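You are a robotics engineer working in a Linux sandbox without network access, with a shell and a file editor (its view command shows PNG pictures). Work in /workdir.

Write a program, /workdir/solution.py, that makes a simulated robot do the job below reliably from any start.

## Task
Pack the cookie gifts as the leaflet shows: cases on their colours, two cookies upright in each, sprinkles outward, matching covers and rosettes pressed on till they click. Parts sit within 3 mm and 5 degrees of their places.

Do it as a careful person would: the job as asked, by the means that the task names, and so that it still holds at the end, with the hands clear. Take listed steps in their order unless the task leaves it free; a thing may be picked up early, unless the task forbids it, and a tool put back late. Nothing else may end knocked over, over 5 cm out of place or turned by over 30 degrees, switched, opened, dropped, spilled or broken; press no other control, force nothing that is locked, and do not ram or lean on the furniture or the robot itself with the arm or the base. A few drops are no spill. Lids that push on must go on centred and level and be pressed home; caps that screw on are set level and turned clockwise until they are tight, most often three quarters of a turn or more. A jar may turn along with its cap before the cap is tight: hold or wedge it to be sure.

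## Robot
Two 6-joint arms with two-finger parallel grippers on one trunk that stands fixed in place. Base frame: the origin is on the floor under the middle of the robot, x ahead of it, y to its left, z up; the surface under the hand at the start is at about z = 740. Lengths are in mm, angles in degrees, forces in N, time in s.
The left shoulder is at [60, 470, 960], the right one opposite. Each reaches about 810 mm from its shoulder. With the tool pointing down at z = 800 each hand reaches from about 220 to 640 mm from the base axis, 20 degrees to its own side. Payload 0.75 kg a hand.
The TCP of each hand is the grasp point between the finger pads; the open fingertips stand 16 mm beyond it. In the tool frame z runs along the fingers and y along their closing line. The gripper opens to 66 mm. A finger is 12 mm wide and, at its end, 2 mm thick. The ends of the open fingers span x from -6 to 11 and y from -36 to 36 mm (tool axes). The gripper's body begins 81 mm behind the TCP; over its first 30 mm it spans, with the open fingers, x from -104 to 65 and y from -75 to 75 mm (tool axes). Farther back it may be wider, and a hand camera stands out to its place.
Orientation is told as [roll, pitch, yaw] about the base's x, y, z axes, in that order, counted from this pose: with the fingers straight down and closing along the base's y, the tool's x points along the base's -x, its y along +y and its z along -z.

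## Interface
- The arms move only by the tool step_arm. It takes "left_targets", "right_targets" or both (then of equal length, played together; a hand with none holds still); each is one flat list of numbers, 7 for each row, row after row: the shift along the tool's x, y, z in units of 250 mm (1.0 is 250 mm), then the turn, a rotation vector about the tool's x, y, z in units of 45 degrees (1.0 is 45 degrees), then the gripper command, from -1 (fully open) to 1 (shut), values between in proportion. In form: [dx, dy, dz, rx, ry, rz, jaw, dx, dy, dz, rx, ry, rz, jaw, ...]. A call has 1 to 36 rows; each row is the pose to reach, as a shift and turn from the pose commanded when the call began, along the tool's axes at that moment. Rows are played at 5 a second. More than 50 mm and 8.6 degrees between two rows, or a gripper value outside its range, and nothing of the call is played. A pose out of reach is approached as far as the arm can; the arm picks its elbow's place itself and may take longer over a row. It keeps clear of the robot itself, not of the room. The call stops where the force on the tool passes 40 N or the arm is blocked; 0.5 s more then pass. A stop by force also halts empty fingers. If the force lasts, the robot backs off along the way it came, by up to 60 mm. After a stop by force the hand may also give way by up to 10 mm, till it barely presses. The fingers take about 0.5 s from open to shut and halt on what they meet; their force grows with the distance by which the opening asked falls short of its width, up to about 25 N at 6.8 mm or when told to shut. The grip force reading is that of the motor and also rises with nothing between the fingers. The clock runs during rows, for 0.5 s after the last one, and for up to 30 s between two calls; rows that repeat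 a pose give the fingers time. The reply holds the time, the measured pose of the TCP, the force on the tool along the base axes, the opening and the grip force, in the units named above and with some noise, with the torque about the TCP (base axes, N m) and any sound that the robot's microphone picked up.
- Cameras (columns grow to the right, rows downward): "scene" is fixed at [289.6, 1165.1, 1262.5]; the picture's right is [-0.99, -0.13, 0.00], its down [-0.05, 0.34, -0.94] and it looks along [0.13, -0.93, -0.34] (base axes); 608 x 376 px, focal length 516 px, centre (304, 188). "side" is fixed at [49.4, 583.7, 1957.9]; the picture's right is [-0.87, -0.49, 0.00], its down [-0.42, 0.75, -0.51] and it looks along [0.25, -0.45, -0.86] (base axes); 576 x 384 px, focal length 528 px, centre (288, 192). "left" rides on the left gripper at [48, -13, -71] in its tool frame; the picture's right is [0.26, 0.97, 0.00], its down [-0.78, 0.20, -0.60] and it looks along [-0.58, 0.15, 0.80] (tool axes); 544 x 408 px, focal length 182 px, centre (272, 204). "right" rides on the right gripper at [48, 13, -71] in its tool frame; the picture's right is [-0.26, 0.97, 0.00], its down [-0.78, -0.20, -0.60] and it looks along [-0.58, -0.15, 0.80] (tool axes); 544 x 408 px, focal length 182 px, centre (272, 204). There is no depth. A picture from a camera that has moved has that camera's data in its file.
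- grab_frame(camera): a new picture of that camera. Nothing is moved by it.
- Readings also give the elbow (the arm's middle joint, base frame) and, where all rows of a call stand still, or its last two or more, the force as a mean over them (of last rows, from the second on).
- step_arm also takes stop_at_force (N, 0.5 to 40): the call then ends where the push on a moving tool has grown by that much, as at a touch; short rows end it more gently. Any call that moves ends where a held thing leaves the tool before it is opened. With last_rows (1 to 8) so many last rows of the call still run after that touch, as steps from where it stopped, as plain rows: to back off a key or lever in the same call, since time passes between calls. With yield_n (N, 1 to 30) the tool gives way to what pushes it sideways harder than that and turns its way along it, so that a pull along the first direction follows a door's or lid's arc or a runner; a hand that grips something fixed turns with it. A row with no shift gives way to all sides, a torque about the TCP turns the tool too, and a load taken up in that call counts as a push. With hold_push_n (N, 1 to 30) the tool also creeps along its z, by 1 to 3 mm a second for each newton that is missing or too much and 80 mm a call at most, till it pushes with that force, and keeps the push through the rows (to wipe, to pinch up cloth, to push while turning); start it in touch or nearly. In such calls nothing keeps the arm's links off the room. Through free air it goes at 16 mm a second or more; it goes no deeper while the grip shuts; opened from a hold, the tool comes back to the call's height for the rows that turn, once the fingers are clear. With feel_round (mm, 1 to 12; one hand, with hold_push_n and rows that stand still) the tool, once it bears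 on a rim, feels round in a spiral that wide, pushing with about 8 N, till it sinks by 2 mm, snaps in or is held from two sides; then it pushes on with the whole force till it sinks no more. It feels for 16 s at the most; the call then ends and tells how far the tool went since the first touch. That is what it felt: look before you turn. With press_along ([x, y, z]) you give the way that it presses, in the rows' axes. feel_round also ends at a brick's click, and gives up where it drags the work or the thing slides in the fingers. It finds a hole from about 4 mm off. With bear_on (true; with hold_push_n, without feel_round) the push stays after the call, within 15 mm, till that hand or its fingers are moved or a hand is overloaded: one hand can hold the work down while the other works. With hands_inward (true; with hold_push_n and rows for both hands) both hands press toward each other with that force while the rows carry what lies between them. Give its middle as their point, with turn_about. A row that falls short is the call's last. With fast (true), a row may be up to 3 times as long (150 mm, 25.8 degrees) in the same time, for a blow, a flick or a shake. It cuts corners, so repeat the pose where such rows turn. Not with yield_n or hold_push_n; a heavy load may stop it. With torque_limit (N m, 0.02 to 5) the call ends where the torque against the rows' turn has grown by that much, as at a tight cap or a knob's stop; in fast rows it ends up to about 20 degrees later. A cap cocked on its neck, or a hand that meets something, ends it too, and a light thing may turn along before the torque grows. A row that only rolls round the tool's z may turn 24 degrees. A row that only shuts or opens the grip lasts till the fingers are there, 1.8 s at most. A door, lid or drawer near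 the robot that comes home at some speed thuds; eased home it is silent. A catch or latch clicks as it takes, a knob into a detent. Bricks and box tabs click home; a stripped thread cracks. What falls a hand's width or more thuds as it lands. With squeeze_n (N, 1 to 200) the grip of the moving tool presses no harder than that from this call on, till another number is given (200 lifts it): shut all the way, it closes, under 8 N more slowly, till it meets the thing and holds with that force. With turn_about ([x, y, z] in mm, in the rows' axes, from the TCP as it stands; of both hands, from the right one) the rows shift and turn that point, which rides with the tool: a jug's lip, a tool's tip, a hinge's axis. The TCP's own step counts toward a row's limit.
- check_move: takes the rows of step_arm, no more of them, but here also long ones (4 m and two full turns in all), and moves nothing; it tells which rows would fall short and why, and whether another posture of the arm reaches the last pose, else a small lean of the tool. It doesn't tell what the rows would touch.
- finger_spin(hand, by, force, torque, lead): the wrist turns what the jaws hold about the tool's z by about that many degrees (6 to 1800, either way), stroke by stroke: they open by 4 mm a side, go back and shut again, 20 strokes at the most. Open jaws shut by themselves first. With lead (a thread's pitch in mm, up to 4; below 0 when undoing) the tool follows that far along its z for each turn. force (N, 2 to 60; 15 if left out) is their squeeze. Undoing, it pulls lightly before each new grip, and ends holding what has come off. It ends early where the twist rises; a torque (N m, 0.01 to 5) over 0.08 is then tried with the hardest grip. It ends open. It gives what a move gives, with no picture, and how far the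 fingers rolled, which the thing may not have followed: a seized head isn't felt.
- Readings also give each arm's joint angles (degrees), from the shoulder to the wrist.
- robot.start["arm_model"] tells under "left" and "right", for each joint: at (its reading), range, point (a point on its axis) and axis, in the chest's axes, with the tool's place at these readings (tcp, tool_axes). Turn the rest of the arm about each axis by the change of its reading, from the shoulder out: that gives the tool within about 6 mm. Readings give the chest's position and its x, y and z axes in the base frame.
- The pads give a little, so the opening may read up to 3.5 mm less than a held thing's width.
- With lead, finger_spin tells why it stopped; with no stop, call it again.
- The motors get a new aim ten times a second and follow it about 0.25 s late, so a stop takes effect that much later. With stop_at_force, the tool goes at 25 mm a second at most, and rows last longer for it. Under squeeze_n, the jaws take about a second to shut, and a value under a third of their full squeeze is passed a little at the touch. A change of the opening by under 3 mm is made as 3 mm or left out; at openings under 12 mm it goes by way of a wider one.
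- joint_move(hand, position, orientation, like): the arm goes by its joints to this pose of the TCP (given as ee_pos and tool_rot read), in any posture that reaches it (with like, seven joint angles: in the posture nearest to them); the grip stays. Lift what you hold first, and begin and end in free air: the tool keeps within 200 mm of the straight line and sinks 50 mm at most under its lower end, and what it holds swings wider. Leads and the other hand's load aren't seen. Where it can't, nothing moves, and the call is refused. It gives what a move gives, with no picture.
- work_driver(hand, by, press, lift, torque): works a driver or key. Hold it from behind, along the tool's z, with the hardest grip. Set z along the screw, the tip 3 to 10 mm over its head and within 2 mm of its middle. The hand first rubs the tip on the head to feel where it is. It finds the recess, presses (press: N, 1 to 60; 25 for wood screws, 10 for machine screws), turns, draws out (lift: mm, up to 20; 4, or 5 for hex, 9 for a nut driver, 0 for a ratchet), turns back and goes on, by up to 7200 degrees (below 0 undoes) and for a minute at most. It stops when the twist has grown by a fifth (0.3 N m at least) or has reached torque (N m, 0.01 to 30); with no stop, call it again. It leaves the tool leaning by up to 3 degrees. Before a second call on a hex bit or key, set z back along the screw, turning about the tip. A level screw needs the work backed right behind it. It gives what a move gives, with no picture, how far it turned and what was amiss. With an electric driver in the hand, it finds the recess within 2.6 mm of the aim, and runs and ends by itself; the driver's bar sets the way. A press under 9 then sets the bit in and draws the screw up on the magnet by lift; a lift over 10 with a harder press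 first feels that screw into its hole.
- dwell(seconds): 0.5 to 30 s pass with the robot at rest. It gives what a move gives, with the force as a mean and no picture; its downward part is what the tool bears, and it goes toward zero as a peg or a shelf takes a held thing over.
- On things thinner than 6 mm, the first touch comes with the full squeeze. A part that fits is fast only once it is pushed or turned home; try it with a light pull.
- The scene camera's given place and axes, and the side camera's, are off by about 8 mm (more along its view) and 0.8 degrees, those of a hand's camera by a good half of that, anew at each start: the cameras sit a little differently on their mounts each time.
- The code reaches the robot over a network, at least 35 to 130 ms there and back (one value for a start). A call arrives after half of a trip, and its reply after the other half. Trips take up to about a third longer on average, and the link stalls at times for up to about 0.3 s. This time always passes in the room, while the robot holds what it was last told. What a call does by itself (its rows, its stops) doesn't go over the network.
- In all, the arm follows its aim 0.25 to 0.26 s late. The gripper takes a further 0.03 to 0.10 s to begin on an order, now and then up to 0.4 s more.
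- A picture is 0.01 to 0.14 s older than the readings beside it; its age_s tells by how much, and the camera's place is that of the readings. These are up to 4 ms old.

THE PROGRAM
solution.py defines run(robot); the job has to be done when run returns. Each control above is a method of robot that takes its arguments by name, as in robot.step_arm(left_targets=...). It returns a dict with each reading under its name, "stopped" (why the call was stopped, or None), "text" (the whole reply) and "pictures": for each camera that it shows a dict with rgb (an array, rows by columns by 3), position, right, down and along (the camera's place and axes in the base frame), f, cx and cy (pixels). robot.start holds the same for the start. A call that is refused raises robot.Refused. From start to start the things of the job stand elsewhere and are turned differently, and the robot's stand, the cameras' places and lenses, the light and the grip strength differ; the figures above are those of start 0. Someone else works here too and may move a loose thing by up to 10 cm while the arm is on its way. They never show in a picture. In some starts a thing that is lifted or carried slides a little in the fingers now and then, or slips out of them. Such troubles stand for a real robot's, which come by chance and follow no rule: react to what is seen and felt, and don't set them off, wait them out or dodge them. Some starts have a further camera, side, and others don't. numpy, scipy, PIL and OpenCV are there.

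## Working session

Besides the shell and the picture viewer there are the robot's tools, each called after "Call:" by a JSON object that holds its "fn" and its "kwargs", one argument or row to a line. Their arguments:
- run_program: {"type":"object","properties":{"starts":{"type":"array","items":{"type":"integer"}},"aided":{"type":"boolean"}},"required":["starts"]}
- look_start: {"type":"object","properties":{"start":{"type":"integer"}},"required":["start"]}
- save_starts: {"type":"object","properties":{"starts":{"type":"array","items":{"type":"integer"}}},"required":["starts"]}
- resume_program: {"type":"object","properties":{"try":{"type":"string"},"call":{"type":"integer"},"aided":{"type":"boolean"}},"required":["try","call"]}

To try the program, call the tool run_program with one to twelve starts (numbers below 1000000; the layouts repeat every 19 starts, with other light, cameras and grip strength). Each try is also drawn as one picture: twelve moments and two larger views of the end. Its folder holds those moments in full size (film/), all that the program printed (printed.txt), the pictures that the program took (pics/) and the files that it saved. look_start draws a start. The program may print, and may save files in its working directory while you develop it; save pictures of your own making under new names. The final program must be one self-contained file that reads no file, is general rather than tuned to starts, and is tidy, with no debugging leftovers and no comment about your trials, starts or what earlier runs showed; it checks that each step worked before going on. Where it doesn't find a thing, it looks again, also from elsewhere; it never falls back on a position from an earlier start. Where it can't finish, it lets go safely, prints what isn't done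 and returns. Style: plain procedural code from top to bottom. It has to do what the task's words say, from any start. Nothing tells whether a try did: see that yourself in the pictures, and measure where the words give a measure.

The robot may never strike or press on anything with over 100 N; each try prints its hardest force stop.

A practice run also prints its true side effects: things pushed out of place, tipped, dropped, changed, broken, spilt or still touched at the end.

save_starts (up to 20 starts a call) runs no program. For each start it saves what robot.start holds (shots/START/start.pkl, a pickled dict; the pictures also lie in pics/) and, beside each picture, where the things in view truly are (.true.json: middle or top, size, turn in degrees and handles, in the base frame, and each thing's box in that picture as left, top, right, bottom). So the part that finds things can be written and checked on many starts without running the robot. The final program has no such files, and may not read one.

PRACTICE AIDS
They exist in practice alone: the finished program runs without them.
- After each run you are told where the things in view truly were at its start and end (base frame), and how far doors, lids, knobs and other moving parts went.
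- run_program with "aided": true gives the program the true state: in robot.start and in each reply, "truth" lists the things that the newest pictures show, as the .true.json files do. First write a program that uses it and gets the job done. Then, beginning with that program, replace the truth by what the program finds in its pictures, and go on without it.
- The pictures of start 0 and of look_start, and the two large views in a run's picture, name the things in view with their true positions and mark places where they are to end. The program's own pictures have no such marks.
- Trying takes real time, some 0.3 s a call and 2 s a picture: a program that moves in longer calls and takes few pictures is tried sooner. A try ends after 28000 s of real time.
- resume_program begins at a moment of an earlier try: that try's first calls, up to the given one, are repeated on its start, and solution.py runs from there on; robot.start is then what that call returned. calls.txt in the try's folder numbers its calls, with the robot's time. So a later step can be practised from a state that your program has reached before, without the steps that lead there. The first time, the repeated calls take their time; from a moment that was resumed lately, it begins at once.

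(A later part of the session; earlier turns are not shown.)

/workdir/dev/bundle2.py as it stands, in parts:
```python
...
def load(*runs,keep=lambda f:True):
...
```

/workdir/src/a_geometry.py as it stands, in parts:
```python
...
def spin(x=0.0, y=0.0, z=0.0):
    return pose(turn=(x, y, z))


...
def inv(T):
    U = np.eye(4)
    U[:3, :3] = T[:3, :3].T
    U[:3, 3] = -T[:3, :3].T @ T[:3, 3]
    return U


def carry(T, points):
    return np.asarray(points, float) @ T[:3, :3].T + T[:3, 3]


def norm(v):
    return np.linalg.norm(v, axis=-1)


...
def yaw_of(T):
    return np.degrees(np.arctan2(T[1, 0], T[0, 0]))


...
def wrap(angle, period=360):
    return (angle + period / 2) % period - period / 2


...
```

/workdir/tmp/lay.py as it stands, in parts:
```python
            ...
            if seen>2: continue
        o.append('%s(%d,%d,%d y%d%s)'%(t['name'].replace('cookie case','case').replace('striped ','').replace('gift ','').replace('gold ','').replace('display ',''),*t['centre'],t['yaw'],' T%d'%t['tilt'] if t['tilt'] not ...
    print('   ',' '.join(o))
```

```bash
cd /workdir && cat src/j_*.py; echo ------; cat dev/rec.py; echo ------; cat dev/mkres.py; echo -----; cat dev/bundle2.py; echo ----; cat dev/sf.py; echo; cat sy.sh; cat dev/ed.py
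```

```text
# ---------------------------------------------------------------- drawing the stand within reach of both hands

def crowding(route, thing):
    """By how much the stand, along this route, comes nearer to a thing than is safe."""
    body = box_points((-145, -42, 5), (145, 42, 15), 24)
    safe = min(18, distance_to(carry(route[0], body), [thing]) - 3)
    return max(safe - distance_to(np.concatenate([carry(T, body) for T in route]), [thing]), 0)


def in_the_way(route):
    return [t for t in of_kind(*LOOSE) if not t["base"] and crowding(route, t) > 0]


def stand_route(goal, slack):
    """Poses along which the stand slides to the goal (x, y, yaw), past the racks and past as much else as may be."""
    stand, routes = THINGS["stand"], []
    start = np.r_[stand["pose"][:2, 3], yaw_of(stand["pose"])]
    end = np.r_[goal[:2], start[2] + wrap(goal[2] - start[2])]
    if norm((end - start)[:2]) < slack[0] and abs(end[2] - start[2]) < slack[1]:
        return []
    for along, aside, turned in itertools.product((0, 0.5, 1), (0, -45, 45, -90, 90), (0, 0.5, 1)):
        corner = start + (end - start) * (along, 0, turned) + (0, aside, 0)
        legs = [np.linspace(a, b, int(norm((b - a) * (1, 1, 2.5)) / 15) + 2)
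                for a, b in ((start, corner), (corner, end))]
        route = [level(x, y, BOARD_Z, yaw) for x, y, yaw in np.concatenate([legs[0], legs[1][1:]])]
        cost = len(route) + 10 * sum(crowding(route, t) for t in of_kind("rack"))
        routes.append((cost + 15 * len(in_the_way(route)), len(routes), route))
    return min(routes)[2]


def handles():
    """Where the stand can be held, as (thing, grasp): by a wall between its empty pockets, else by a gift."""
    stand = THINGS["stand"]
    gifts = [t for t in family(stand) if t["kind"] == "cover"] or [t for t in family(stand) if t["kind"] == "case"]
    if gifts:
        return [(gift, grasp) for gift in gifts for _, grasp in true_grasps(gift["kind"])]
    return [(stand, grasp_at(GRIP_Z["stand"], turn, lean, x=x))
            for x, turn, lean in itertools.product((-46, 46), (-90, 90), range(-30, 31, 5))]


def slide_stand(route):
    """Slides the stand along the route, as far as one hand can."""
    stand, ways = THINGS["stand"], []
    for hand, (handle, grasp) in itertools.product(HANDS, handles()):
        hold = inv(stand["pose"]) @ handle["pose"] @ grasp
        costs = np.array([effort(hand, T @ hold) for T in route] + [np.inf])
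        count = int(np.argmax(costs > 18))
        cost = 180 - tilt_of(grasp) + 0.2 * abs(hold[0, 3]) + costs[:count].max(initial=0) - 100 * count
        ways.append((cost, len(ways), hand, handle, grasp, hold, count))
    for _, _, hand, handle, grasp, hold, count in sorted(ways):
        if count > 1 and all(room_for_body(T @ hold) > 8 for T in route[:count]):
            say('SLIDE', hand, handle['name'], 'lean %.0f' % (180 - tilt_of(grasp)), count, len(route))  #dbg
            approach(hand, handle, grasp)
            close_on(hand, handle)
            stand.update(held=inv(tool_pose(hand)) @ stand["pose"], hand=hand)
            path = [shift(z=stand["pose"][2, 3] - BOARD_Z - 2) @ T @ inv(stand["held"]) for T in route[1:count]]
            move(hand, *path, stride=20, free=False)
            lag = untwist(inv(tool_pose(hand)) @ path[-1])  #dbg
            r = move(hand, shift(*(path[-1] - tool_pose(hand))[:2, 3]) @ path[-1], stride=20, free=False)
            say('lag', lag.round(1))  #dbg
            say('slid', r[hand + '_ft_force'], untwist(inv(route[count - 1]) @ tool_pose(hand) @ stand['held']).round(1)); truth(handle, stand)  #dbg
            view = let_go(hand, stand, RELEASE[handle["kind"]])
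            relocate(stand, level(*stand["pose"][:2, 3], BOARD_Z, yaw_of(stand["pose"])))
            return locate([view], stand) or search(stand, [view])
    raise Trouble("the stand is out of reach")


def move_stand(goal, slack):
    """Slides the stand to within slack (mm, degrees) of the goal, after taking aside what lies in its way."""
    for _ in range(12):
        route = stand_route(goal, slack)
        if not route:
            return
        blocking = in_the_way(route)
        say('ROUTE', len(route), [t['name'] for t in blocking])  #dbg
        if blocking:
            thing = min(blocking, key=lambda t: t["pose"][0, 3])
            targets = [route[-1] @ seat for seat in case_seats(thing["colour"])] if thing["kind"] == "case" else []
            fetch(thing, targets, [dict(THINGS["stand"], pose=T) for T in route])
        else:
            slide_stand(route)
    raise Trouble("the stand does not come along")


def bring_stand():
    """Draws the stand to the middle of the board's front, where both hands reach all pockets."""
    yaw = yaw_of(THINGS["stand"]["pose"])
    move_stand(np.array([THINGS["board"]["pose"][0, 3] - BOARD_SIZE[0] / 2 + 50, 0, yaw + wrap(90 - yaw, 180)]), (22, 9))


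# ---------------------------------------------------------------- the job

def case_seats(colour):
    return [shift(POCKET_X[colour], 0, POCKET_FLOOR) @ spin(z=turn) for turn in (0, 180)]


def put_case(colour):
    deliver(THINGS[colour + " case"], THINGS["stand"], case_seats(colour))


def put_cookie(colour):
    """Takes the cookie that is easiest to reach to an empty slot, its sprinkles toward the case's wall."""
    case = THINGS[colour + " case"]
    seats = [spin(z=turn) @ shift(0, SLOT_Y, SLOT_FLOOR) for turn in (0, 180)]
    seats = [s for s in seats if all(apart(case["pose"] @ s, t["pose"])[0] > 10 for t in family(case))]
    targets = [case["pose"] @ seat for seat in seats]
    spare = [t for t in of_kind("cookie") if root_of(t)["kind"] != "stand"]

    def cost(cookie):
        left = len(family(root_of(cookie))) if colour == "red" else 0
        return plan_placing(cookie, cookie["pose"], targets)[0] - 30 * left

    deliver(min(spare, key=cost), case, seats)


def put_cover(colour):
    deliver(THINGS[colour + " cover"], THINGS[colour + " case"], [pose((0, 0, CASE_LEDGE), (0, 0, t)) for t in (0, 180)])


def put_rosette(colour):
    cover = THINGS[colour + " cover"]
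    seats = [pose((0, 0, COVER_TOP), (0, 0, turn)) for turn in range(0, 360, 45)]
    targets = [cover["pose"] @ seat for seat in seats]
    spare = [t for t in of_kind("rosette") if not t["base"]]
    deliver(min(spare, key=lambda t: plan_placing(t, t["pose"], targets)[0]), cover, seats)


def persist(step, *arguments):
    """Carries out a step, with new tries when it goes wrong. Tells whether it got done."""
    for attempt in range(6):
        try:
            if attempt:
                recover()
            step(*arguments)
            return True
        except (Trouble, ROBOT["link"].Refused) as trouble:
            reason = trouble
            say('TROUBLE', trouble, ROBOT['heard']); print(trouble)  #dbg
    print("Gave up:", reason)
    return False


def pack(put, colour):
    bring_stand()
    put(colour)


def work(first=0, last=99):  #dbg
    stand = THINGS["stand"]
    WORK.setdefault('home', np.r_[stand["pose"][:2, 3], yaw_of(stand["pose"])])
    colours = ["pink", "teal", "red"]
    for k, (put, colour) in list(enumerate(itertools.product((put_case, put_cookie, put_cookie, put_cover, put_rosette), colours)))[first:last]:
        say('=====', k, put.__name__, colour); snap(k)  #dbg
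        if not persist(pack, put, colour):
            return
    if last > 15:
        say('===== 15'); snap(15)
        persist(move_stand, WORK['home'], (30, 18))


WORK = {}


def run(robot):
    start_arms(robot)
    views = survey()
    calibrate(views)
    find_all(views)
    work()
    for hand in HANDS:
        park(hand)
------


# ======== development wrapper
import pickle as _pk, copy as _cp, time as _tm, builtins as _bi, traceback as _tb
_LOG=[]; _SNAP={}; _TXT=[]
def say(*a): _TXT.append('[%d] '%len(_LOG)+' '.join(str(x) for x in a))
class _Rec:
    def __init__(s,r): s._r=r; s.start=r.start; s.Refused=r.Refused
    def __getattr__(s,n):
        def f(**kw):
            try: r=getattr(s._r,n)(**kw)
            except s.Refused as e:
                _LOG.append((n,kw,{'refused':str(e)})); raise
            d={k:v for k,v in r.items() if k!='pictures'}; d['pictures']={c:{k:v for k,v in p.items() if k!='rgb'} for c,p in r.get('pictures',{}).items()}
            _LOG.append((n,kw,d))
            if 'truth' in r: ROBOT['truth']=r['truth']
            return r
        return f
def snap(tag):
    _SNAP[len(_LOG)]=(tag,_pk.dumps({k:globals()[k] for k in STATE_NAMES if k in globals()}))
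STATE_NAMES=['ARM','THINGS','WORK']
_main=run; _FITS=[]; _look=look; _best=best_fit
def look(h): v=_look(h); v['n']=len(_LOG); v['width']=ARM[h]['width']; return v
def best_fit(views,thing,starts,**k):
    f=_best(views,thing,starts,**k); v=views[-1]
    if len(views)==1 and 'pose' in f: _FITS.append(dict(n=v['n'],name=thing['name'],kind=thing['kind'],colour=thing['colour'],held='held' in thing,base=thing['base'],pose=f['pose'],start=thing['pose'],score=f['score'],
        view=dict(hand=v['hand'],q=v['q'],width=v['width'],camera=view_camera(v),tool=view_tool(v),gain=ARM[v['hand']]['gain']),things={t['name']:(t['pose'],t['base']) for t in THINGS.values()}))
    return f
def reshape(t): t['shape']=globals()[t['kind']+'_shape'](*([t['colour']] if t['colour'] else []))
def run(robot):
    np.set_printoptions(precision=2,suppress=True,linewidth=200)
    ROBOT['truth']=robot.start.get('truth')
    try: _main(_Rec(robot))
    except Exception: print(_tb.format_exc()[-900:])
    finally:
        st={k:v for k,v in robot.start.items() if k!='pictures'}; st['pictures']={c:{k:v for k,v in p.items() if k!='rgb'} for c,p in robot.start.get('pictures',{}).items()}
        _pk.dump(dict(start=st,log=_LOG,snap=_SNAP,fits=_FITS),open('log.pkl','wb')); open('say.txt','w').write('\n'.join(_TXT)+'\n')
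def truth(thing, base):
    if not ROBOT.get('truth'): return
    def one(t):
        ts=[u for u in ROBOT['truth'] if t['kind'] in u['name'].split()[-1] and (t['colour'] or '') in u['name']]
        return min(ts,key=lambda u:norm(np.array(u['centre'][:2])-t['pose'][:2,3])) if ts else None
    a,b=one(thing),one(base)
    if a and b: say('     true', carry(inv(level(*b['centre'],b['yaw'])),a['centre']).round(1), 'yaw %.1f tilt %s'%(wrap(a['yaw']-b['yaw'],180),a['tilt']))
------
import sys,pickle,base64,zlib
D=pickle.load(open(f'/workdir/runs/{sys.argv[1]}/log.pkl','rb')); base=len(open(f'/workdir/runs/{sys.argv[1]}/calls.txt').read().strip().split('\n'))-len(D['log'])
print({k+base:v[0] for k,v in D['snap'].items()})
if len(sys.argv)>2:
    b=base64.b64encode(zlib.compress(D['snap'][int(sys.argv[2])-base][1])).decode()
    open('/workdir/dev/state.py','w').write(f'''
def resume(robot):
    import pickle,base64,zlib
    ROBOT['link']=robot
    for k,v in pickle.loads(zlib.decompress(base64.b64decode("{b}"))).items(): globals()[k].update(v)
    if 'reshape' in globals():
        for t in THINGS.values(): reshape(t); t['pose']=twist(untwist(t['pose']))
''')
-----
exec(open('/workdir/dev/bundle.py').read())
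SH={}
def shp(name):
    if name not in SH:
        w=name.split(); SH[name]=globals()[w[1]+'_shape'](w[0]) if w[0] in COLOURS else globals()[w[0]+'_shape']()
    return SH[name]
def load(*runs,keep=lambda f:True):
    o=[]
    for r in runs:
        run='/workdir/runs/'+r; D=pickle.load(open(run+'/log.pkl','rb')); base=len(open(run+'/calls.txt').read().strip().split('\n'))-len(D['log'])
        for f in D['fits']:
            if not keep(f): continue
            v=f['view']; p=loadpic(run,0,v['hand'],D['log'][f['n']-1][2]['pictures'][v['hand']])
            v.update(image=np.clip(p['rgb']*v['gain'],0,255).round().astype(np.uint8),focal=p['f'],centre=np.array([p['cx'],p['cy']])-.5,fingers=fingers_shape(v['width']))
            def fam(n): return [n]+[x for k,(P,b) in f['things'].items() if b==n for x in fam(k)]
            own=fam(f['name']); f['run']=r
            f['solids']=np.concatenate([v['fingers'][1]@inv(v['tool'])@v['camera']]+[shp(k)['solids']@inv(P)@v['camera'] for k,(P,b) in f['things'].items() if k not in own and k!='board'])
            f['kids']=[(k,inv(f['things'][f['name']][0])@f['things'][k][0]) for k in own[1:]]; o.append(f)
    return o
def show(fs,sc,crop,cols,pose=lambda f:f['pose']):
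    o=[]; c=[int(x*sc) for x in crop]
    for ff in fs:
        ff=ff if isinstance(ff,list) else [ff]; v=vw(ff[0]); it=[]
        for f in ff:
            parts=[(f['name'],np.eye(4))]+f['kids']
            it+=[(shp(k),inv(v['camera'])@pose(f)@T,np.concatenate([f['solids']]+[shp(k2)['solids']@inv(pose(f)@T2)@v['camera'] for k2,T2 in parts if k2!=k])) for k,T in parts]
        im=overlay(v,it,sc)[c[1]:c[3],c[0]:c[2]].copy(); cv2.putText(im,'%s %d'%(ff[0]['run'][-6:],ff[0]['n']),(4,16),0,.6,(255,255,0),2); o.append(im)
    o+=[o[0]*0]*(-len(o)%cols); Image.fromarray(np.vstack([np.hstack(o[i:i+cols]) for i in range(0,len(o),cols)])).save('/workdir/tmp/a.png')
----
# python dev/sf.py RUN scale x0,y0,x1,y1 cols ids...
exec(open('/workdir/dev/bundle2.py').read())
_a=sys.argv[1:]; ids=[int(x) for x in _a[4:]]; fs=load(_a[0],keep=lambda f:f['n'] in ids)
show([list({f['name']:f for f in fs if f['n']==n}.values()) for n in ids],float(_a[1]),[int(x) for x in _a[2].split(',')],int(_a[3]))

#!/bin/bash
# sy.sh run [from] [to]
sed -n "${2:-1},${3:-9999}p" /workdir/runs/$1/say.txt | sed 's/  */ /g;s/\[ /[/g;s/ \]/]/g;s/ None//;s/ \[\]$//;s/\.0,/,/g;s/\.0\]/]/g' | cut -c1-${W:-170}
def sub(p,*pairs):
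    p='/workdir/src/'+[f for f in __import__('os').listdir('/workdir/src') if f.startswith(p)][0]; s=open(p).read()
    for a,b in zip(pairs[::2],pairs[1::2]):
        assert s.count(a)==1,(p,a,s.count(a)); s=s.replace(a,b)
    open(p,'w').write(s)
def cut(p,a,b,new):
    p='/workdir/src/'+[f for f in __import__('os').listdir('/workdir/src') if f.startswith(p)][0]
    s=open(p).read(); i=s.index(a); j=s.index(b,i) if b else len(s); open(p,'w').write(s[:i]+new+s[j:])
```

```bash
cd /workdir && cat dev/bundle.py; echo ----; cat tmp/k4.py; echo ----; cat tmp/ck.py; echo ---; cat tmp/h1.py; ls runs | tail -40; ls shots; du -sh runs
```

```text
exec(open('/workdir/dev/replay.py').read()); exec(source())
def load(*runs):
    o=[]
    for r in runs:
        VS,OUT=pickle.load(open(f'/workdir/tmp/fits_{r}.pkl','rb'))
        for f in OUT: f['view']=VS[f['n']]; f['run']=r; o.append(f)
    return o
def vw(f): v=f['view']; return dict(v,image=v['image'].astype(np.float32))
def bundle(fs,make,D,names,iters=5,spread=(5,5,1.0,.3,.3,5),verbose=True):
    for it in range(iters):
        A=np.zeros((len(names),)*2); b=np.zeros(len(names)); tot=0; good=0; cache={}; res=[]
        for f in fs:
            key=f['colour']
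            if key not in cache: cache[key]=[make(D,key)]+[make({**D,k:D[k]+.01},key) for k in names]
            form,*pert=cache[key]; v=vw(f); f.setdefault('x',np.zeros(6)); P0=f.setdefault('p0',f['pose'])
            seen=inv(v['camera'])@P0@twist(f['x']); ids,pix,nrm=outline(v,form,seen,f['solids']); off,J=match(v,form,seen,f['solids'],2.5)
            if len(off)<20: continue
            G=np.array([np.sum((project(v,carry(seen,p['points'][ids]))-pix)*nrm,1)/.01 for p in pert]).T
            ok=~np.isnan(off); w=1/(1+(off[ok]/.7)**2)**2; r,J,G=off[ok],J[ok],G[ok]; pr=np.diag(1/np.square(f.get('spread',spread)))
            H=np.linalg.inv(J.T*w@J+pr); g=J.T*w@r-pr@f['x']; C=G.T*w@J
            A+=G.T*w@G-C@H@C.T; b+=G.T*w@r-C@H@g; f['upd']=(H,g,C); tot+=len(off); good+=np.sum(abs(r)<.5); f['res']=(ids,off)
        d=np.linalg.solve(A+np.eye(len(names))*2,b)
        for k,x in zip(names,d): D[k]+=x
        for f in fs:
            if 'upd' in f: H,g,C=f.pop('upd'); f['x']=f['x']+H@(g-C.T@d)
        if verbose and it in(0,iters-1): print('%.3f'%(good/tot),{k:round(float(D[k]),2) for k in names})
def groups(fs,form,cuts):
    ids=np.concatenate([f['res'][0] for f in fs if 'res' in f]); off=np.concatenate([f['res'][1] for f in fs if 'res' in f])
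    for name,(a,b) in cuts.items():
        o=off[(ids>=a)&(ids<b)]; g=o[~np.isnan(o)]
        if len(g): print('  %-14s n %5d found %.2f med %.2f  q25 %.2f q75 %.2f'%(name,len(o),len(g)/len(o),*np.percentile(g,[50,25,75])))
----
exec(open('/workdir/dev/bundle2.py').read())
form=cookie_shape()
hs=load(*sys.argv[1:],keep=lambda f:f['kind']=='cookie' and f['held']); first={}; R={}
LOG={r:pickle.load(open(f'/workdir/runs/{r}/log.pkl','rb'))['log'] for r in sys.argv[1:]}
for f in hs:
    v=vw(f); H=first.setdefault((f['run'],f['name']),inv(v['tool'])@f['start']); P=v['tool']@H@shift(z=27)
    x,C,ft=adjust([(v,form,f['solids'])],lambda x:[inv(v['camera'])@P@twist(x)@shift(z=-27)],np.array((3,.2,2.5,.15,3,.2)),np.geomspace(7,2.5,5))
    c=carry(P@twist(x),(0,0,0)); u=min([u for u in LOG[f['run']][f['n']-1][2]['truth'] if u['name']=='gift cookie'],key=lambda u:norm(u['centre']-c))
    R.setdefault((f['run'],f['name']),[]).append((x[0],x[2],x[4],ft[0,0]/ft[0,1],u['centre'][2]-P[2,3]))
for k,v in R.items():
    v=np.array(v); print(k[0][-2:],k[1][-1],'x',v[:,0].round(1),'z',v[:,1].round(1),'truez %.1f'%v[:,4].mean(),'roll',v[:,2].round(0),'sh %.2f'%v[:,3].min())
----
import pickle,sys,numpy as np,re
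for r in sys.argv[1:]:
    D=pickle.load(open(f'/workdir/runs/{r}/log.pkl','rb')); sn={v[0]:k for k,v in D['snap'].items()}; o=[]
    def offs(lo,hi):
        R={}
        for n,kw,d in D['log'][lo:hi]:
            T=d.get('truth',[]) if n=='grab_frame' else []
            for c in [u for u in T if 'case' in u['name']]:
                a=np.radians(c['yaw']%180); e=np.array([np.cos(a),np.sin(a)]); f=np.array([e[1],-e[0]])
                for k in [u for u in T if u['name']=='gift cookie' and abs(u['centre'][2]-790.5)<1]:
                    d_=np.subtract(k['centre'][:2],c['centre'][:2])
                    if np.linalg.norm(d_)<20: R.setdefault((c['name'][0],int(np.sign(d_@f))),[]).append((d_@e,abs(d_@f)-13.5,k['tilt']-90))
        return R
    if 15 not in sn: continue
    A,B,C=offs(sn[3],sn[9]),offs(sn[12],sn[15]),offs(sn[15],None)
    print(r[-2:],' | '.join('%4.1f %4.1f %4.1f (%.1f)'%(A[k][0][0],np.mean(B[k],0)[0],C[k][-1][0],C[k][-1][1]) for k in sorted(A) if k in B and k in C))
---
import pickle,sys,glob
for r in sys.argv[1:]:
    D=pickle.load(open(f'/workdir/runs/{r}/log.pkl','rb'))
    print(r,[(k,str(x[2].get('heard') or '')+' '+str(x[2].get('stopped') or '')[:50]) for k,x in enumerate(D['log'],1) if (x[2].get('heard') and x[2].get('heard')!='snap') or x[2].get('stopped')], 'snaps',sum(x[2].get('heard')=='snap' for x in D['log']))
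008_start6
009_start6
010_start6
011_start0
011_start6
011_start8
012_start6
013_start0
014_start6
014_start8
015_start11
015_start8
016_start8
017_start8
018_start8
019_start8
020_start8
021_start8
022_start19
022_start20
022_start21
022_start22
022_start23
022_start24
022_start29
022_start30
023_start22
024_start24
025_start25
025_start26
025_start27
025_start28
025_start31
025_start32
025_start33
025_start34
025_start35
025_start36
025_start37
025_start49
0
1
10
11
12
13
14
15
16
17
18
2
3
4
5
6
7
8
9
2.1G	runs
```

View /workdir/start0/pics/000_side.png

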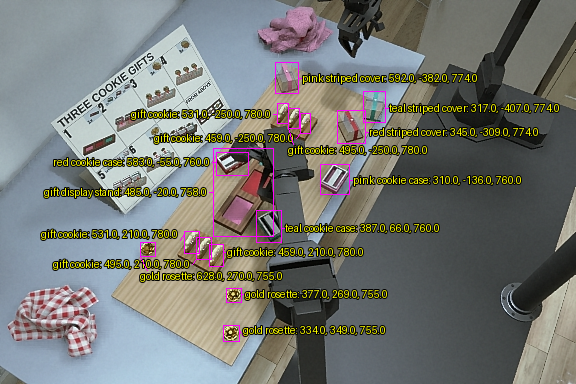

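```bash
cd /workdir && cat dev/replay.py | head -60; python tmp/ck.py 025_start25 025_start26 025_start27 025_start28 025_start31 025_start32 025_start33 025_start34 025_start35 025_start36 025_start37; W=130 ./sy.sh 025_start32 | grep -n "=====" 
```

```text
import pickle, numpy as np, cv2, glob, sys, os, json
np.set_printoptions(precision=2,suppress=True,linewidth=200)
class End(BaseException): pass
_IDX={}
def loadpic(run,n,c,meta):
    if run not in _IDX: _IDX[run]=[(f,json.load(open(f))) for f in sorted(glob.glob(run+'/pics/*.json'),key=lambda f:int(os.path.basename(f).split('_')[0])) if 'true' not in f]
    f=[f for f,j in _IDX[run] if f.endswith(c+'.json') and np.allclose(j['position'],meta['position'],atol=.06) and abs(j.get('age_s',0)-meta.get('age_s',0))<6e-4]
    d=dict(meta); d['file']=f[0][:-5]+'.png'; d['rgb']=cv2.imread(d['file'])[...,::-1].copy(); return d
class Fake:
    class Refused(Exception): pass
    def __init__(s,run,hook=None):
        D=pickle.load(open(run+'/log.pkl','rb')); s.run=run; s.log=D['log']; s.n=0; s.hook=hook; s.snap=D['snap']; s.start=dict(D['start'])
        s.base=0
        if os.path.exists(run+'/calls.txt'): s.base=len(open(run+'/calls.txt').read().strip().split('\n'))-len(s.log)
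        s.start['pictures']={c:loadpic(run,s.base,c,p) for c,p in s.start['pictures'].items() if c in('left','right') and not s.base}
    def __getattr__(s,name):
        def f(**kw):
            if s.n>=len(s.log): raise End('log ended')
            n,k,r=s.log[s.n]
            if n!=name: raise End(f'call {s.n+1}: {name} instead of {n}')
            s.n+=1; r=dict(r)
            if 'refused' in r: raise s.Refused(r['refused'])
            r['pictures']={c:loadpic(s.run,s.n+s.base,c,p) for c,p in r['pictures'].items()}
            if s.hook: s.hook(s.n,name,kw,r)
            return r
        return f
def source(*extra):
    return ''.join(open(f).read() for f in sorted(glob.glob('/workdir/src/*.py'))+list(extra))
from PIL import Image
sys.path.insert(0,'/workdir/dev'); from mont import mont
def views_of(run):
    F=Fake(run); start_arms(F); V=[]
    while F.n<len(F.log):
        n,k,r=F.log[F.n]
        if n=='grab_frame': V.append(look(k['camera'])); V[-1]['n']=F.n
        else:
            F.n+=1
            if 'left_width' in r: take_readings(r)
    return F,V
def overlay(view,items,sc=2,mask=False,col=(0,0,255)):
    im=cv2.resize(np.clip(view['image'],0,255).astype(np.uint8),None,fx=sc,fy=sc,interpolation=cv2.INTER_CUBIC)
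    if mask: m=cv2.resize(finger_mask(view),None,fx=sc,fy=sc)>.5; im[m,1]=im[m,1]//2+60
    for form,seen,solids in items:
        for u in outline(view,form,seen,solids)[1]: cv2.circle(im,tuple(int(v) for v in np.round((u+.5)*sc*4-2)),4,col,-1,cv2.LINE_AA,2)
    return im
def truth_of(st):
    o={}
    for f in glob.glob(f'/workdir/shots/{st%19}/pics/*.true.json'):
        for t in json.load(open(f))['things']: o[(t['name'],tuple(t['centre']))]=t
    return list(o.values())
TXT=[]
def say(*a): TXT.append(' '.join(str(x) for x in a))
def snap(tag): pass
def replay(run,upto=None,src=None):
    """Runs the run's own program on its log; every refine is recorded in FITS."""
    global FITS,F
    s=src or open(run+'/solution.py').read().split('# ======== development wrapper')[0]; exec(s,globals()); FITS=[]; F=Fake(run); rf=refine; lk=look; ROBOT['truth']=None
    if upto: F.log=F.log[:upto]
    def refine2(views,thing,oth,*a,**k):
        f=rf(views,thing,oth,*a,**k); FITS.append(dict(n=views[-1].get('n'),views=views,thing=dict(thing),others=[dict(o) for o in oth],fit=f)); return f
25  1.5  2.5  2.2 (0.4) |  1.5  2.0  0.9 (-0.4) |  1.8  1.8  1.1 (-0.5) | -0.8 -0.8 -0.1 (-0.5) | -0.2  0.1  0.1 (-0.5) | -1.8 -1.0 -1.3 (1.4)
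26  1.0  1.0  0.3 (0.5) | -1.0 -0.2 -1.3 (0.6) |  1.0  1.2  1.3 (-0.4) | -2.0 -2.2 -2.3 (0.6) | -1.0 -0.4 -0.7 (-0.5) |  1.0  0.6 -0.3 (0.5)
27  1.5  2.3  1.7 (0.4) | -0.5  0.2 -0.7 (-0.5) |  1.5  2.1  1.7 (0.4) | -1.5 -1.6 -1.7 (-0.6) |  0.5  1.6  0.7 (0.5) | -0.5  1.5  0.2 (1.5)
28  0.8  0.8  1.1 (-0.5) | -0.8 -0.8 -0.2 (0.5) |  1.5  1.5  1.9 (-0.6) |  0.5  0.4  0.1 (-0.5) |  1.8  0.4 -0.1 (-0.5) | -0.8 -1.2 -2.0 (0.4)
31  3.2  1.3  1.7 (1.5) |  1.8  1.8  1.2 (0.5) | -0.5  0.4 -0.2 (-0.5) |  1.5  1.5  1.2 (-0.5) |  0.5  0.5  0.8 (0.5) | -1.5 -1.5 -0.8 (-0.5)
32  2.5  2.5  2.7 (0.4) |  0.4  0.5  0.4 (-1.5) |  2.5  3.2  2.7 (0.4) | -1.6 -1.6 -1.7 (-0.6) | -1.5 -1.8 -3.3 (0.7) | -1.5 -1.6 -2.7 (-0.6)
33  0.2 -0.0  0.5 (-0.5) | -2.2 -3.2 -2.5 (0.6) | -2.8 -2.7 -1.5 (1.5) | -3.2 -3.2 -2.5 (-0.4) | -0.5 -1.0 -1.5 (0.5) | -0.5 -0.2 -0.5 (0.5)
34  1.5  1.3  0.9 (-0.5) |  1.5  1.3  0.0 (0.5) |  0.8  0.8  1.0 (0.5) |  0.2  0.2  0.2 (-1.5) | -1.2 -1.0 -1.0 (0.6) | -1.8 -1.1 -0.8 (-1.5)
35  2.5  3.3  2.5 (0.4) |  2.5  2.4  2.6 (-1.4) |  0.6  0.5 -0.6 (-1.5) |  1.5  1.5  1.5 (-0.4) | -0.5 -0.2 -0.5 (-0.5) |  1.5  1.1  1.5 (0.6)
36  1.5  0.8  0.9 (-0.5) | -1.5 -2.2 -2.0 (0.4) |  0.6  0.8 -0.1 (-0.5) | -2.5 -2.5 -3.0 (0.3) | -0.5 -1.4 -1.1 (-0.4) | -1.5 -1.5 -2.0 (1.4)
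37 -0.5 -0.5 -0.7 (-0.2) |  0.5  0.5  0.7 (-0.2) | -0.5 -0.5 -0.7 (-0.2) |  0.5  0.6  1.0 (0.8) |  1.5  0.6  0.3 (-0.9) | -0.5 -0.6 -1.0 (0.4)
15:[30] ===== 0 put_case pink
57:[87] ===== 1 put_case teal
80:[117] ===== 2 put_case red
103:[141] ===== 3 put_cookie pink
128:[165] ===== 4 put_cookie teal
153:[189] ===== 5 put_cookie red
183:[222] ===== 6 put_cookie pink
208:[246] ===== 7 put_cookie teal
244:[282] ===== 8 put_cookie red
274:[312] ===== 9 put_cover pink
308:[364] ===== 10 put_cover teal
329:[390] ===== 11 put_cover red
366:[443] ===== 12 put_rosette pink
388:[473] ===== 13 put_rosette teal
420:[515] ===== 14 put_rosette red
443:[543] ===== 15
```

```bash
cd /workdir && W=130 ./sy.sh 025_start32 103 273 | grep -v "^\[[0-9]*\] \(fit\|sprinkles\|at grasp\|lookouts\|settled\)"
```

```text
[141] ===== 3 put_cookie pink
[141] DELIVER cookie 6 left lean 0 cost 0
[151] closed 8.0 6.3
[153] held [-2.2 -0. -0.1 -0. -0. 0.] share 0.66 col 0.42 n 61 w 8.0
[156] held [-1. -0. -0.1 -0. -0. 0.] share 0.61 col 0.42 n 61 w 8.0
[160] held [-0.1 -0. 0.1 -0. 0. 0.] share 0.63 col 0.42 n 60 w 8.0
[160] OFF [-0.2 -0.4 26. -0.1 0.1 -0.] [-0.4 -0.4 26. -0.1 0.1 -0.]
[160] true [-3.5 -13.1 44.] yaw 0.0 tilt 91
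[160] spare -0.5
[162] held [-0.1 0. 0. 0. 0. 0.] share 0.60 col 0.42 n 57 w 8.0
[162] OFF [-0.5 -0.2 0.4 -0.1 0.1 -0.] [-0.7 -0.2 0.4 -0.1 0.1 -0.]
[162] true [-2.5 -14.1 18.] yaw 0.0 tilt 90
[165] PLACED cookie 6 [0.1 0.5 1.6 -0.2 -0.7 -1.2] share 0.85 col 0.61 n 114
[165] true [-2.5 -14.1 18.] yaw 0.0 tilt 90
[165] ===== 4 put_cookie teal
[165] DELIVER cookie 3 right lean 0 cost 1
[175] closed 8.0 7.2
[177] held [0.9 0. 0.2 0. -0. -0.] share 0.51 col 0.62 n 93 w 8.0
[180] held [0. 0. 0.4 0. -0. -0.] share 0.41 col 0.49 n 97 w 8.0
[184] held [-0. 0.1 -0.1 -0. 0. -0.] share 0.48 col 0.54 n 93 w 8.0
[184] OFF [-0.1 0.3 25.5 0. 0.3 -0.] [-0.3 0.3 25.4 0. 0.3 -0.]
[184] true [1.5 -14. 44.] yaw 0.0 tilt 89
[184] spare -0.5
[186] held [-0.4 0. -0.1 0. -0. -0.] share 0.50 col 0.64 n 86 w 8.0
[186] OFF [-0.9 0.4 -1.2 0.1 0.3 -0.1] [-0.9 0.5 -1.1 0.1 0.3 -0.1]
[186] true [1.5 -14. 18.] yaw 0.0 tilt 89
[189] PLACED cookie 3 [0.7 1.6 -0.2 -0.2 -1.1 0.3] share 0.67 col 0.69 n 180
[189] true [1.5 -15. 18.] yaw 0.0 tilt 90
[189] ===== 5 put_cookie red
[189] DELIVER cookie 5 left lean 0 cost 1
[199] closed 8.0 6.2
[201] held [-0.8 -0.1 0.3 0. -0. -0.] share 0.51 col 0.46 n 63 w 8.0
[204] held [-0.8 0. -0.2 -0. -0. 0.] share 0.66 col 0.49 n 62 w 8.0
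[211] held [-0.1 -0. -0.1 -0. -0. 0.] share 0.71 col 0.43 n 62 w 8.0
[211] OFF [0.6 -0.5 23.8 0.1 -0.1 -0.] [0.5 -0.6 23.8 0.1 -0.1 -0.]
[211] true [1.5 13.1 42.] yaw 0.0 tilt 90
[217] held [0. -0. -0.1 -0. -0. 0.] share 0.71 col 0.42 n 62 w 8.0
[217] OFF [0.5 -0.4 23.8 -0. 0.1 0.] [0.4 -0.3 23.7 -0. 0.1 0.]
[217] true [1.5 13.1 41.] yaw 0.0 tilt 90
[217] spare -0.5
[219] held [0.2 0. -0.1 0. -0. 0.] share 0.68 col 0.46 n 59 w 8.0
[219] OFF [1.1 0. -0.1 0.1 0. 0.1] [1. -0.1 -0.1 0.1 0. 0.1]
[219] true [2.5 13.1 18.] yaw 0.0 tilt 90
[222] PLACED cookie 5 [-0.8 0.7 1.6 -0.3 -0.5 -0.7] share 0.75 col 0.78 n 130
[222] true [2.5 13.1 18.] yaw 0.0 tilt 90
[222] ===== 6 put_cookie pink
[222] DELIVER cookie 4 left lean 0 cost 3
[231] closed 8.0 6.6
[233] held [0.4 -0.1 -0.2 0. -0. 0.] share 0.54 col 0.75 n 79 w 8.0
[236] held [-0.1 -0.1 -0.2 0. -0. 0.] share 0.58 col 0.43 n 79 w 8.0
[241] held [0.1 -0.1 -0.4 0. -0. 0.] share 0.63 col 0.46 n 78 w 8.0
[241] OFF [0.2 -0.3 25. 0.2 -0.3 -0.2] [0.4 -0.2 25. 0.2 -0.3 -0.2]
[241] true [0.5 13. 43.] yaw -1.0 tilt 90
[241] spare -0.5
[243] held [-0.1 -0. -0.2 0. -0. 0.] share 0.77 col 0.47 n 75 w 8.0
[243] OFF [-0.3 -0.2 -0.3 0.2 -0.2 -0.2] [-0.1 -0.2 -0.2 0.2 -0.2 -0.3]
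[243] true [-0.4 12. 18.] yaw -1.0 tilt 90
[246] PLACED cookie 4 [-1.3 0.9 0.7 2. 0.1 -0.3] share 0.80 col 0.77 n 160
[246] true [-0.4 12. 18.] yaw -1.0 tilt 90
[246] ===== 7 put_cookie teal
[246] DELIVER cookie 1 right lean 0 cost 3
[256] closed 8.0 6.3
[258] held [-1.7 -0.1 -0.1 0. -0. -0.] share 0.56 col 0.44 n 125 w 8.0
[261] held [-1.4 -0.1 0.2 -0. 0. -0.] share 0.52 col 0.49 n 126 w 7.9
[268] held [1.5 -0.1 -0.2 0. 0. -0.] share 0.69 col 0.55 n 125 w 7.9
[268] OFF [1.6 -0.9 25. -0.1 0.1 0.] [1.9 -0.7 24.9 -0.1 0.1 0.]
[268] true [3.6 12.1 45.] yaw 0.0 tilt 90
[274] held [1.4 -0.1 -0.1 0. 0. -0.] share 0.65 col 0.52 n 127 w 7.9
[274] OFF [1.5 -0.4 25.9 -0.2 -0.1 -0.1] [1.6 -0.2 25.8 -0.2 -0.1 -0.1]
[274] true [2.5 13.1 46.] yaw 0.0 tilt 90
[277] held [0.1 -0.1 0. 0. 0. -0.] share 0.66 col 0.56 n 127 w 7.9
[277] OFF [0.4 0.1 24.4 0. -0. -0.1] [0.4 0.1 24.4 0. -0. -0.1]
[277] true [0.5 13. 44.] yaw 0.0 tilt 90
[277] spare -0.5
[279] held [-3.1 0. 0.4 -0. -0. -0.] share 0.56 col 0.57 n 117 w 7.9
[279] OFF [-1.6 0.2 -0.6 0. -0.3 -0.2] [-1.7 0.3 -0.6 0. -0.3 -0.2]
[279] true [1.5 13.1 19.] yaw 0.0 tilt 90
[282] PLACED cookie 1 [-0.3 0.8 0.2 1.7 -0.5 -0.6] share 0.75 col 0.79 n 219
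[282] true [1.5 13.1 18.] yaw 0.0 tilt 90
[282] ===== 8 put_cookie red
[282] DELIVER cookie 2 right lean 0 cost 5
[291] closed 8.0 6.7
[293] held [0.5 0. -0.2 -0. 0. 0.] share 0.63 col 0.59 n 97 w 8.0
[297] held [-0.9 -0. 0.1 0. -0. -0.] share 0.45 col 0.36 n 99 w 8.0
[304] held [-1.6 0. -0.4 -0. 0. 0.] share 0.55 col 0.26 n 99 w 8.0
[304] OFF [-2.4 0. 24.3 -0.2 0.3 0.] [-2.4 0. 24.3 -0.2 0.3 0.]
[304] true [0.5 -13. 45.] yaw 0.0 tilt 91
[307] held [-0. 0. -0.1 0. 0. -0.] share 0.55 col 0.25 n 99 w 8.0
[307] OFF [-0.2 0.1 24.9 0. 0.1 0.] [-0.2 0.1 24.9 0. 0.1 0.]
[307] true [-1.5 -13.1 46.] yaw 0.0 tilt 91
[307] spare -0.5
[309] held [-0. -0. 0.1 0. -0. -0.] share 0.62 col 0.26 n 96 w 7.9
[309] OFF [0.6 -0.6 -0.3 -0.2 -0. -0.1] [0.6 -0.6 -0.3 -0.2 -0. -0.1]
[309] true [-1.6 -12.1 20.] yaw 0.0 tilt 91
[312] PLACED cookie 2 [0.6 0.3 1.3 1.1 1. 0.4] share 0.72 col 0.67 n 201
[312] true [-1.6 -12.1 18.] yaw 0.0 tilt 90
```

```bash
cd /workdir && python dev/sf.py 025_start32 3.2 170,40,370,330 3 153 160 165 258 268 279 && echo ok
```

```text
ok
```

View /workdir/tmp/a.png

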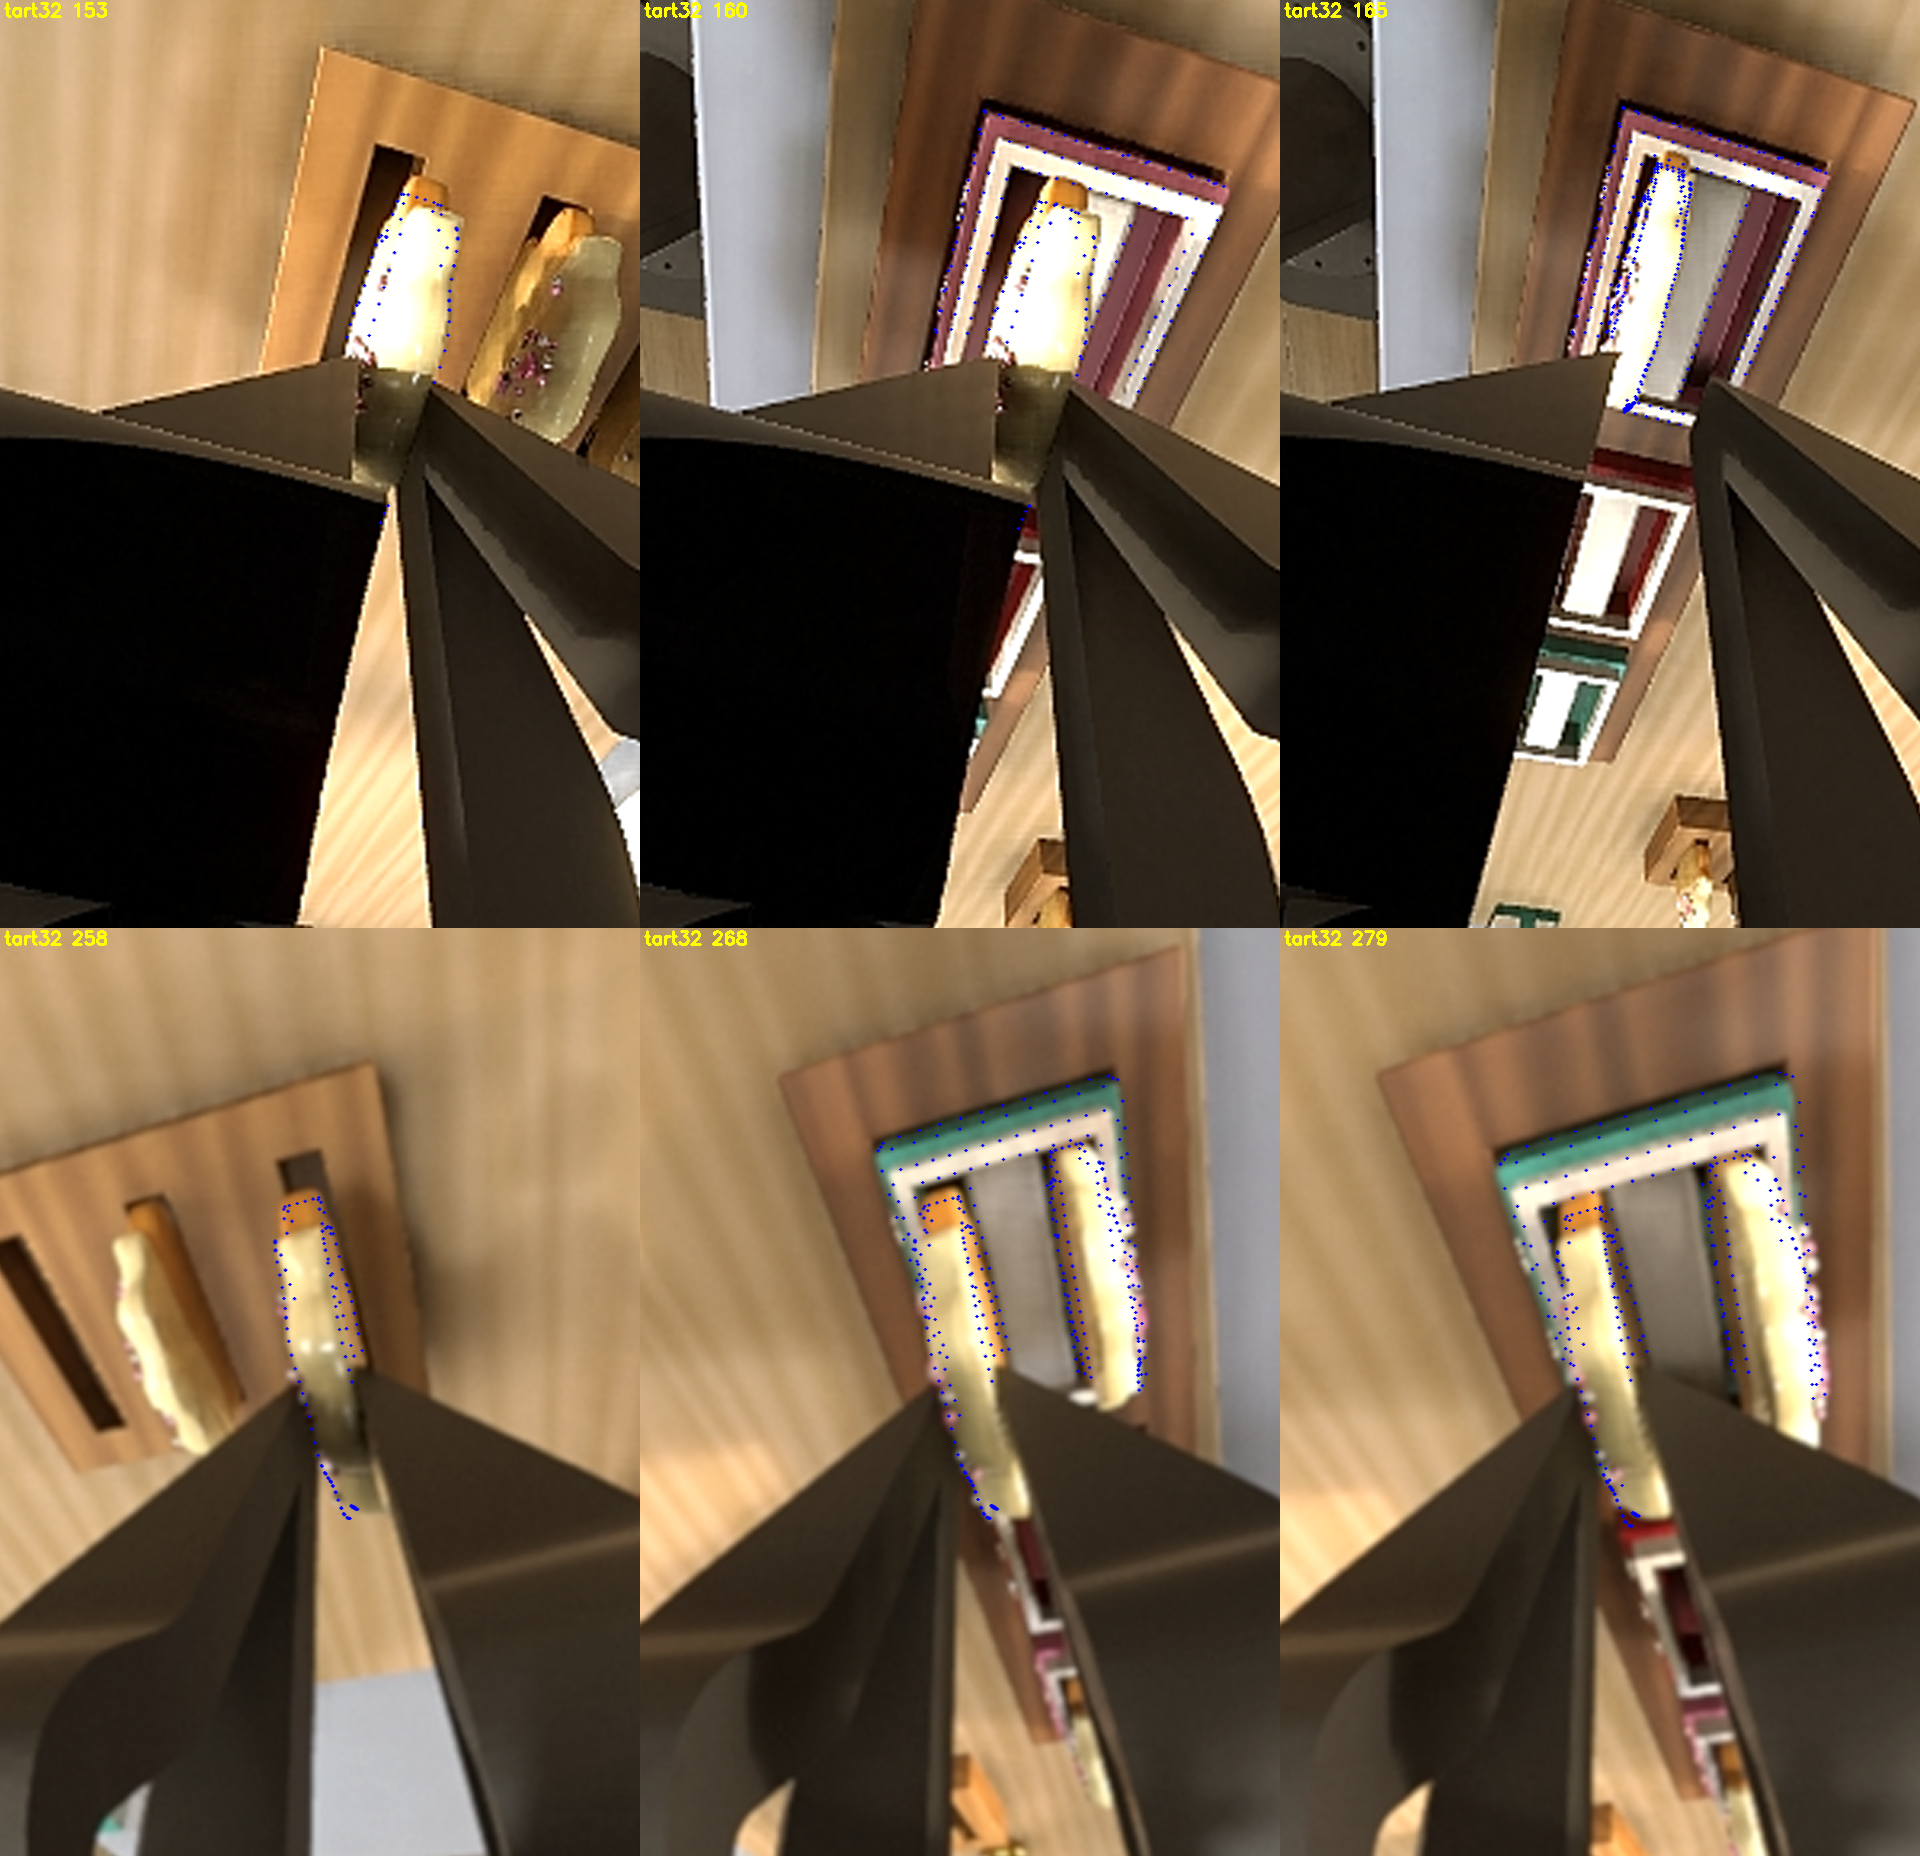

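```bash
cd /workdir && cat > tmp/k5.py <<'EOF'
exec(open('/workdir/dev/bundle2.py').read())
runs=[r for r in sorted(os.listdir('/workdir/runs')) if r.startswith(('022','025'))]
S=[]
for r in runs:
    LOG=pickle.load(open(f'/workdir/runs/{r}/log.pkl','rb'))
    ns={f['n'] for f in LOG['fits'] if f['kind']=='cookie' and f['held']}
    cs={f['n']:f for f in LOG['fits'] if f['kind']=='case' and f['n'] in ns}
    first={}
    for f in load(r,keep=lambda f:f['kind']=='cookie' and f['held'] and f['n']<330):
        v=f['view']; H=first.setdefault(f['name'],inv(v['tool'])@f['start']); f['H']=H
        T=LOG['log'][f['n']-1][2].get('truth',[]); c=carry(f['pose'],(0,0,27))
        ks=[u for u in T if u['name']=='gift cookie']; f['true']=None
        if f['n'] in cs and ks:
            u=min(ks,key=lambda u:norm(u['centre']-c)); k=cs[f['n']]; w=[t for t in T if t['name']==k['colour']+' cookie case']
            if w and norm(u['centre']-c)<12:
                P=k['pose']; d=np.subtract(u['centre'],w[0]['centre']); d=carry(spin(z=wrap(yaw_of(P)-w[0]['yaw'],180)),d)
                f['true']=carry(P,(0,0,12))+d
        v['image']=v['image'][:300].copy(); f.pop('things'); S.append(f)
pickle.dump(S,open('/workdir/tmp/held.pkl','wb')); print(len(S),sum(f['true'] is not None for f in S))
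EOF
time python tmp/k5.py; ls -la tmp/held.pkl
```

```text
411 304
-rw-r--r-- 1 agent agent 220923929 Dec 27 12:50 tmp/held.pkl
real	0m10.006s
user	0m8.407s
sys	0m0.983s
```

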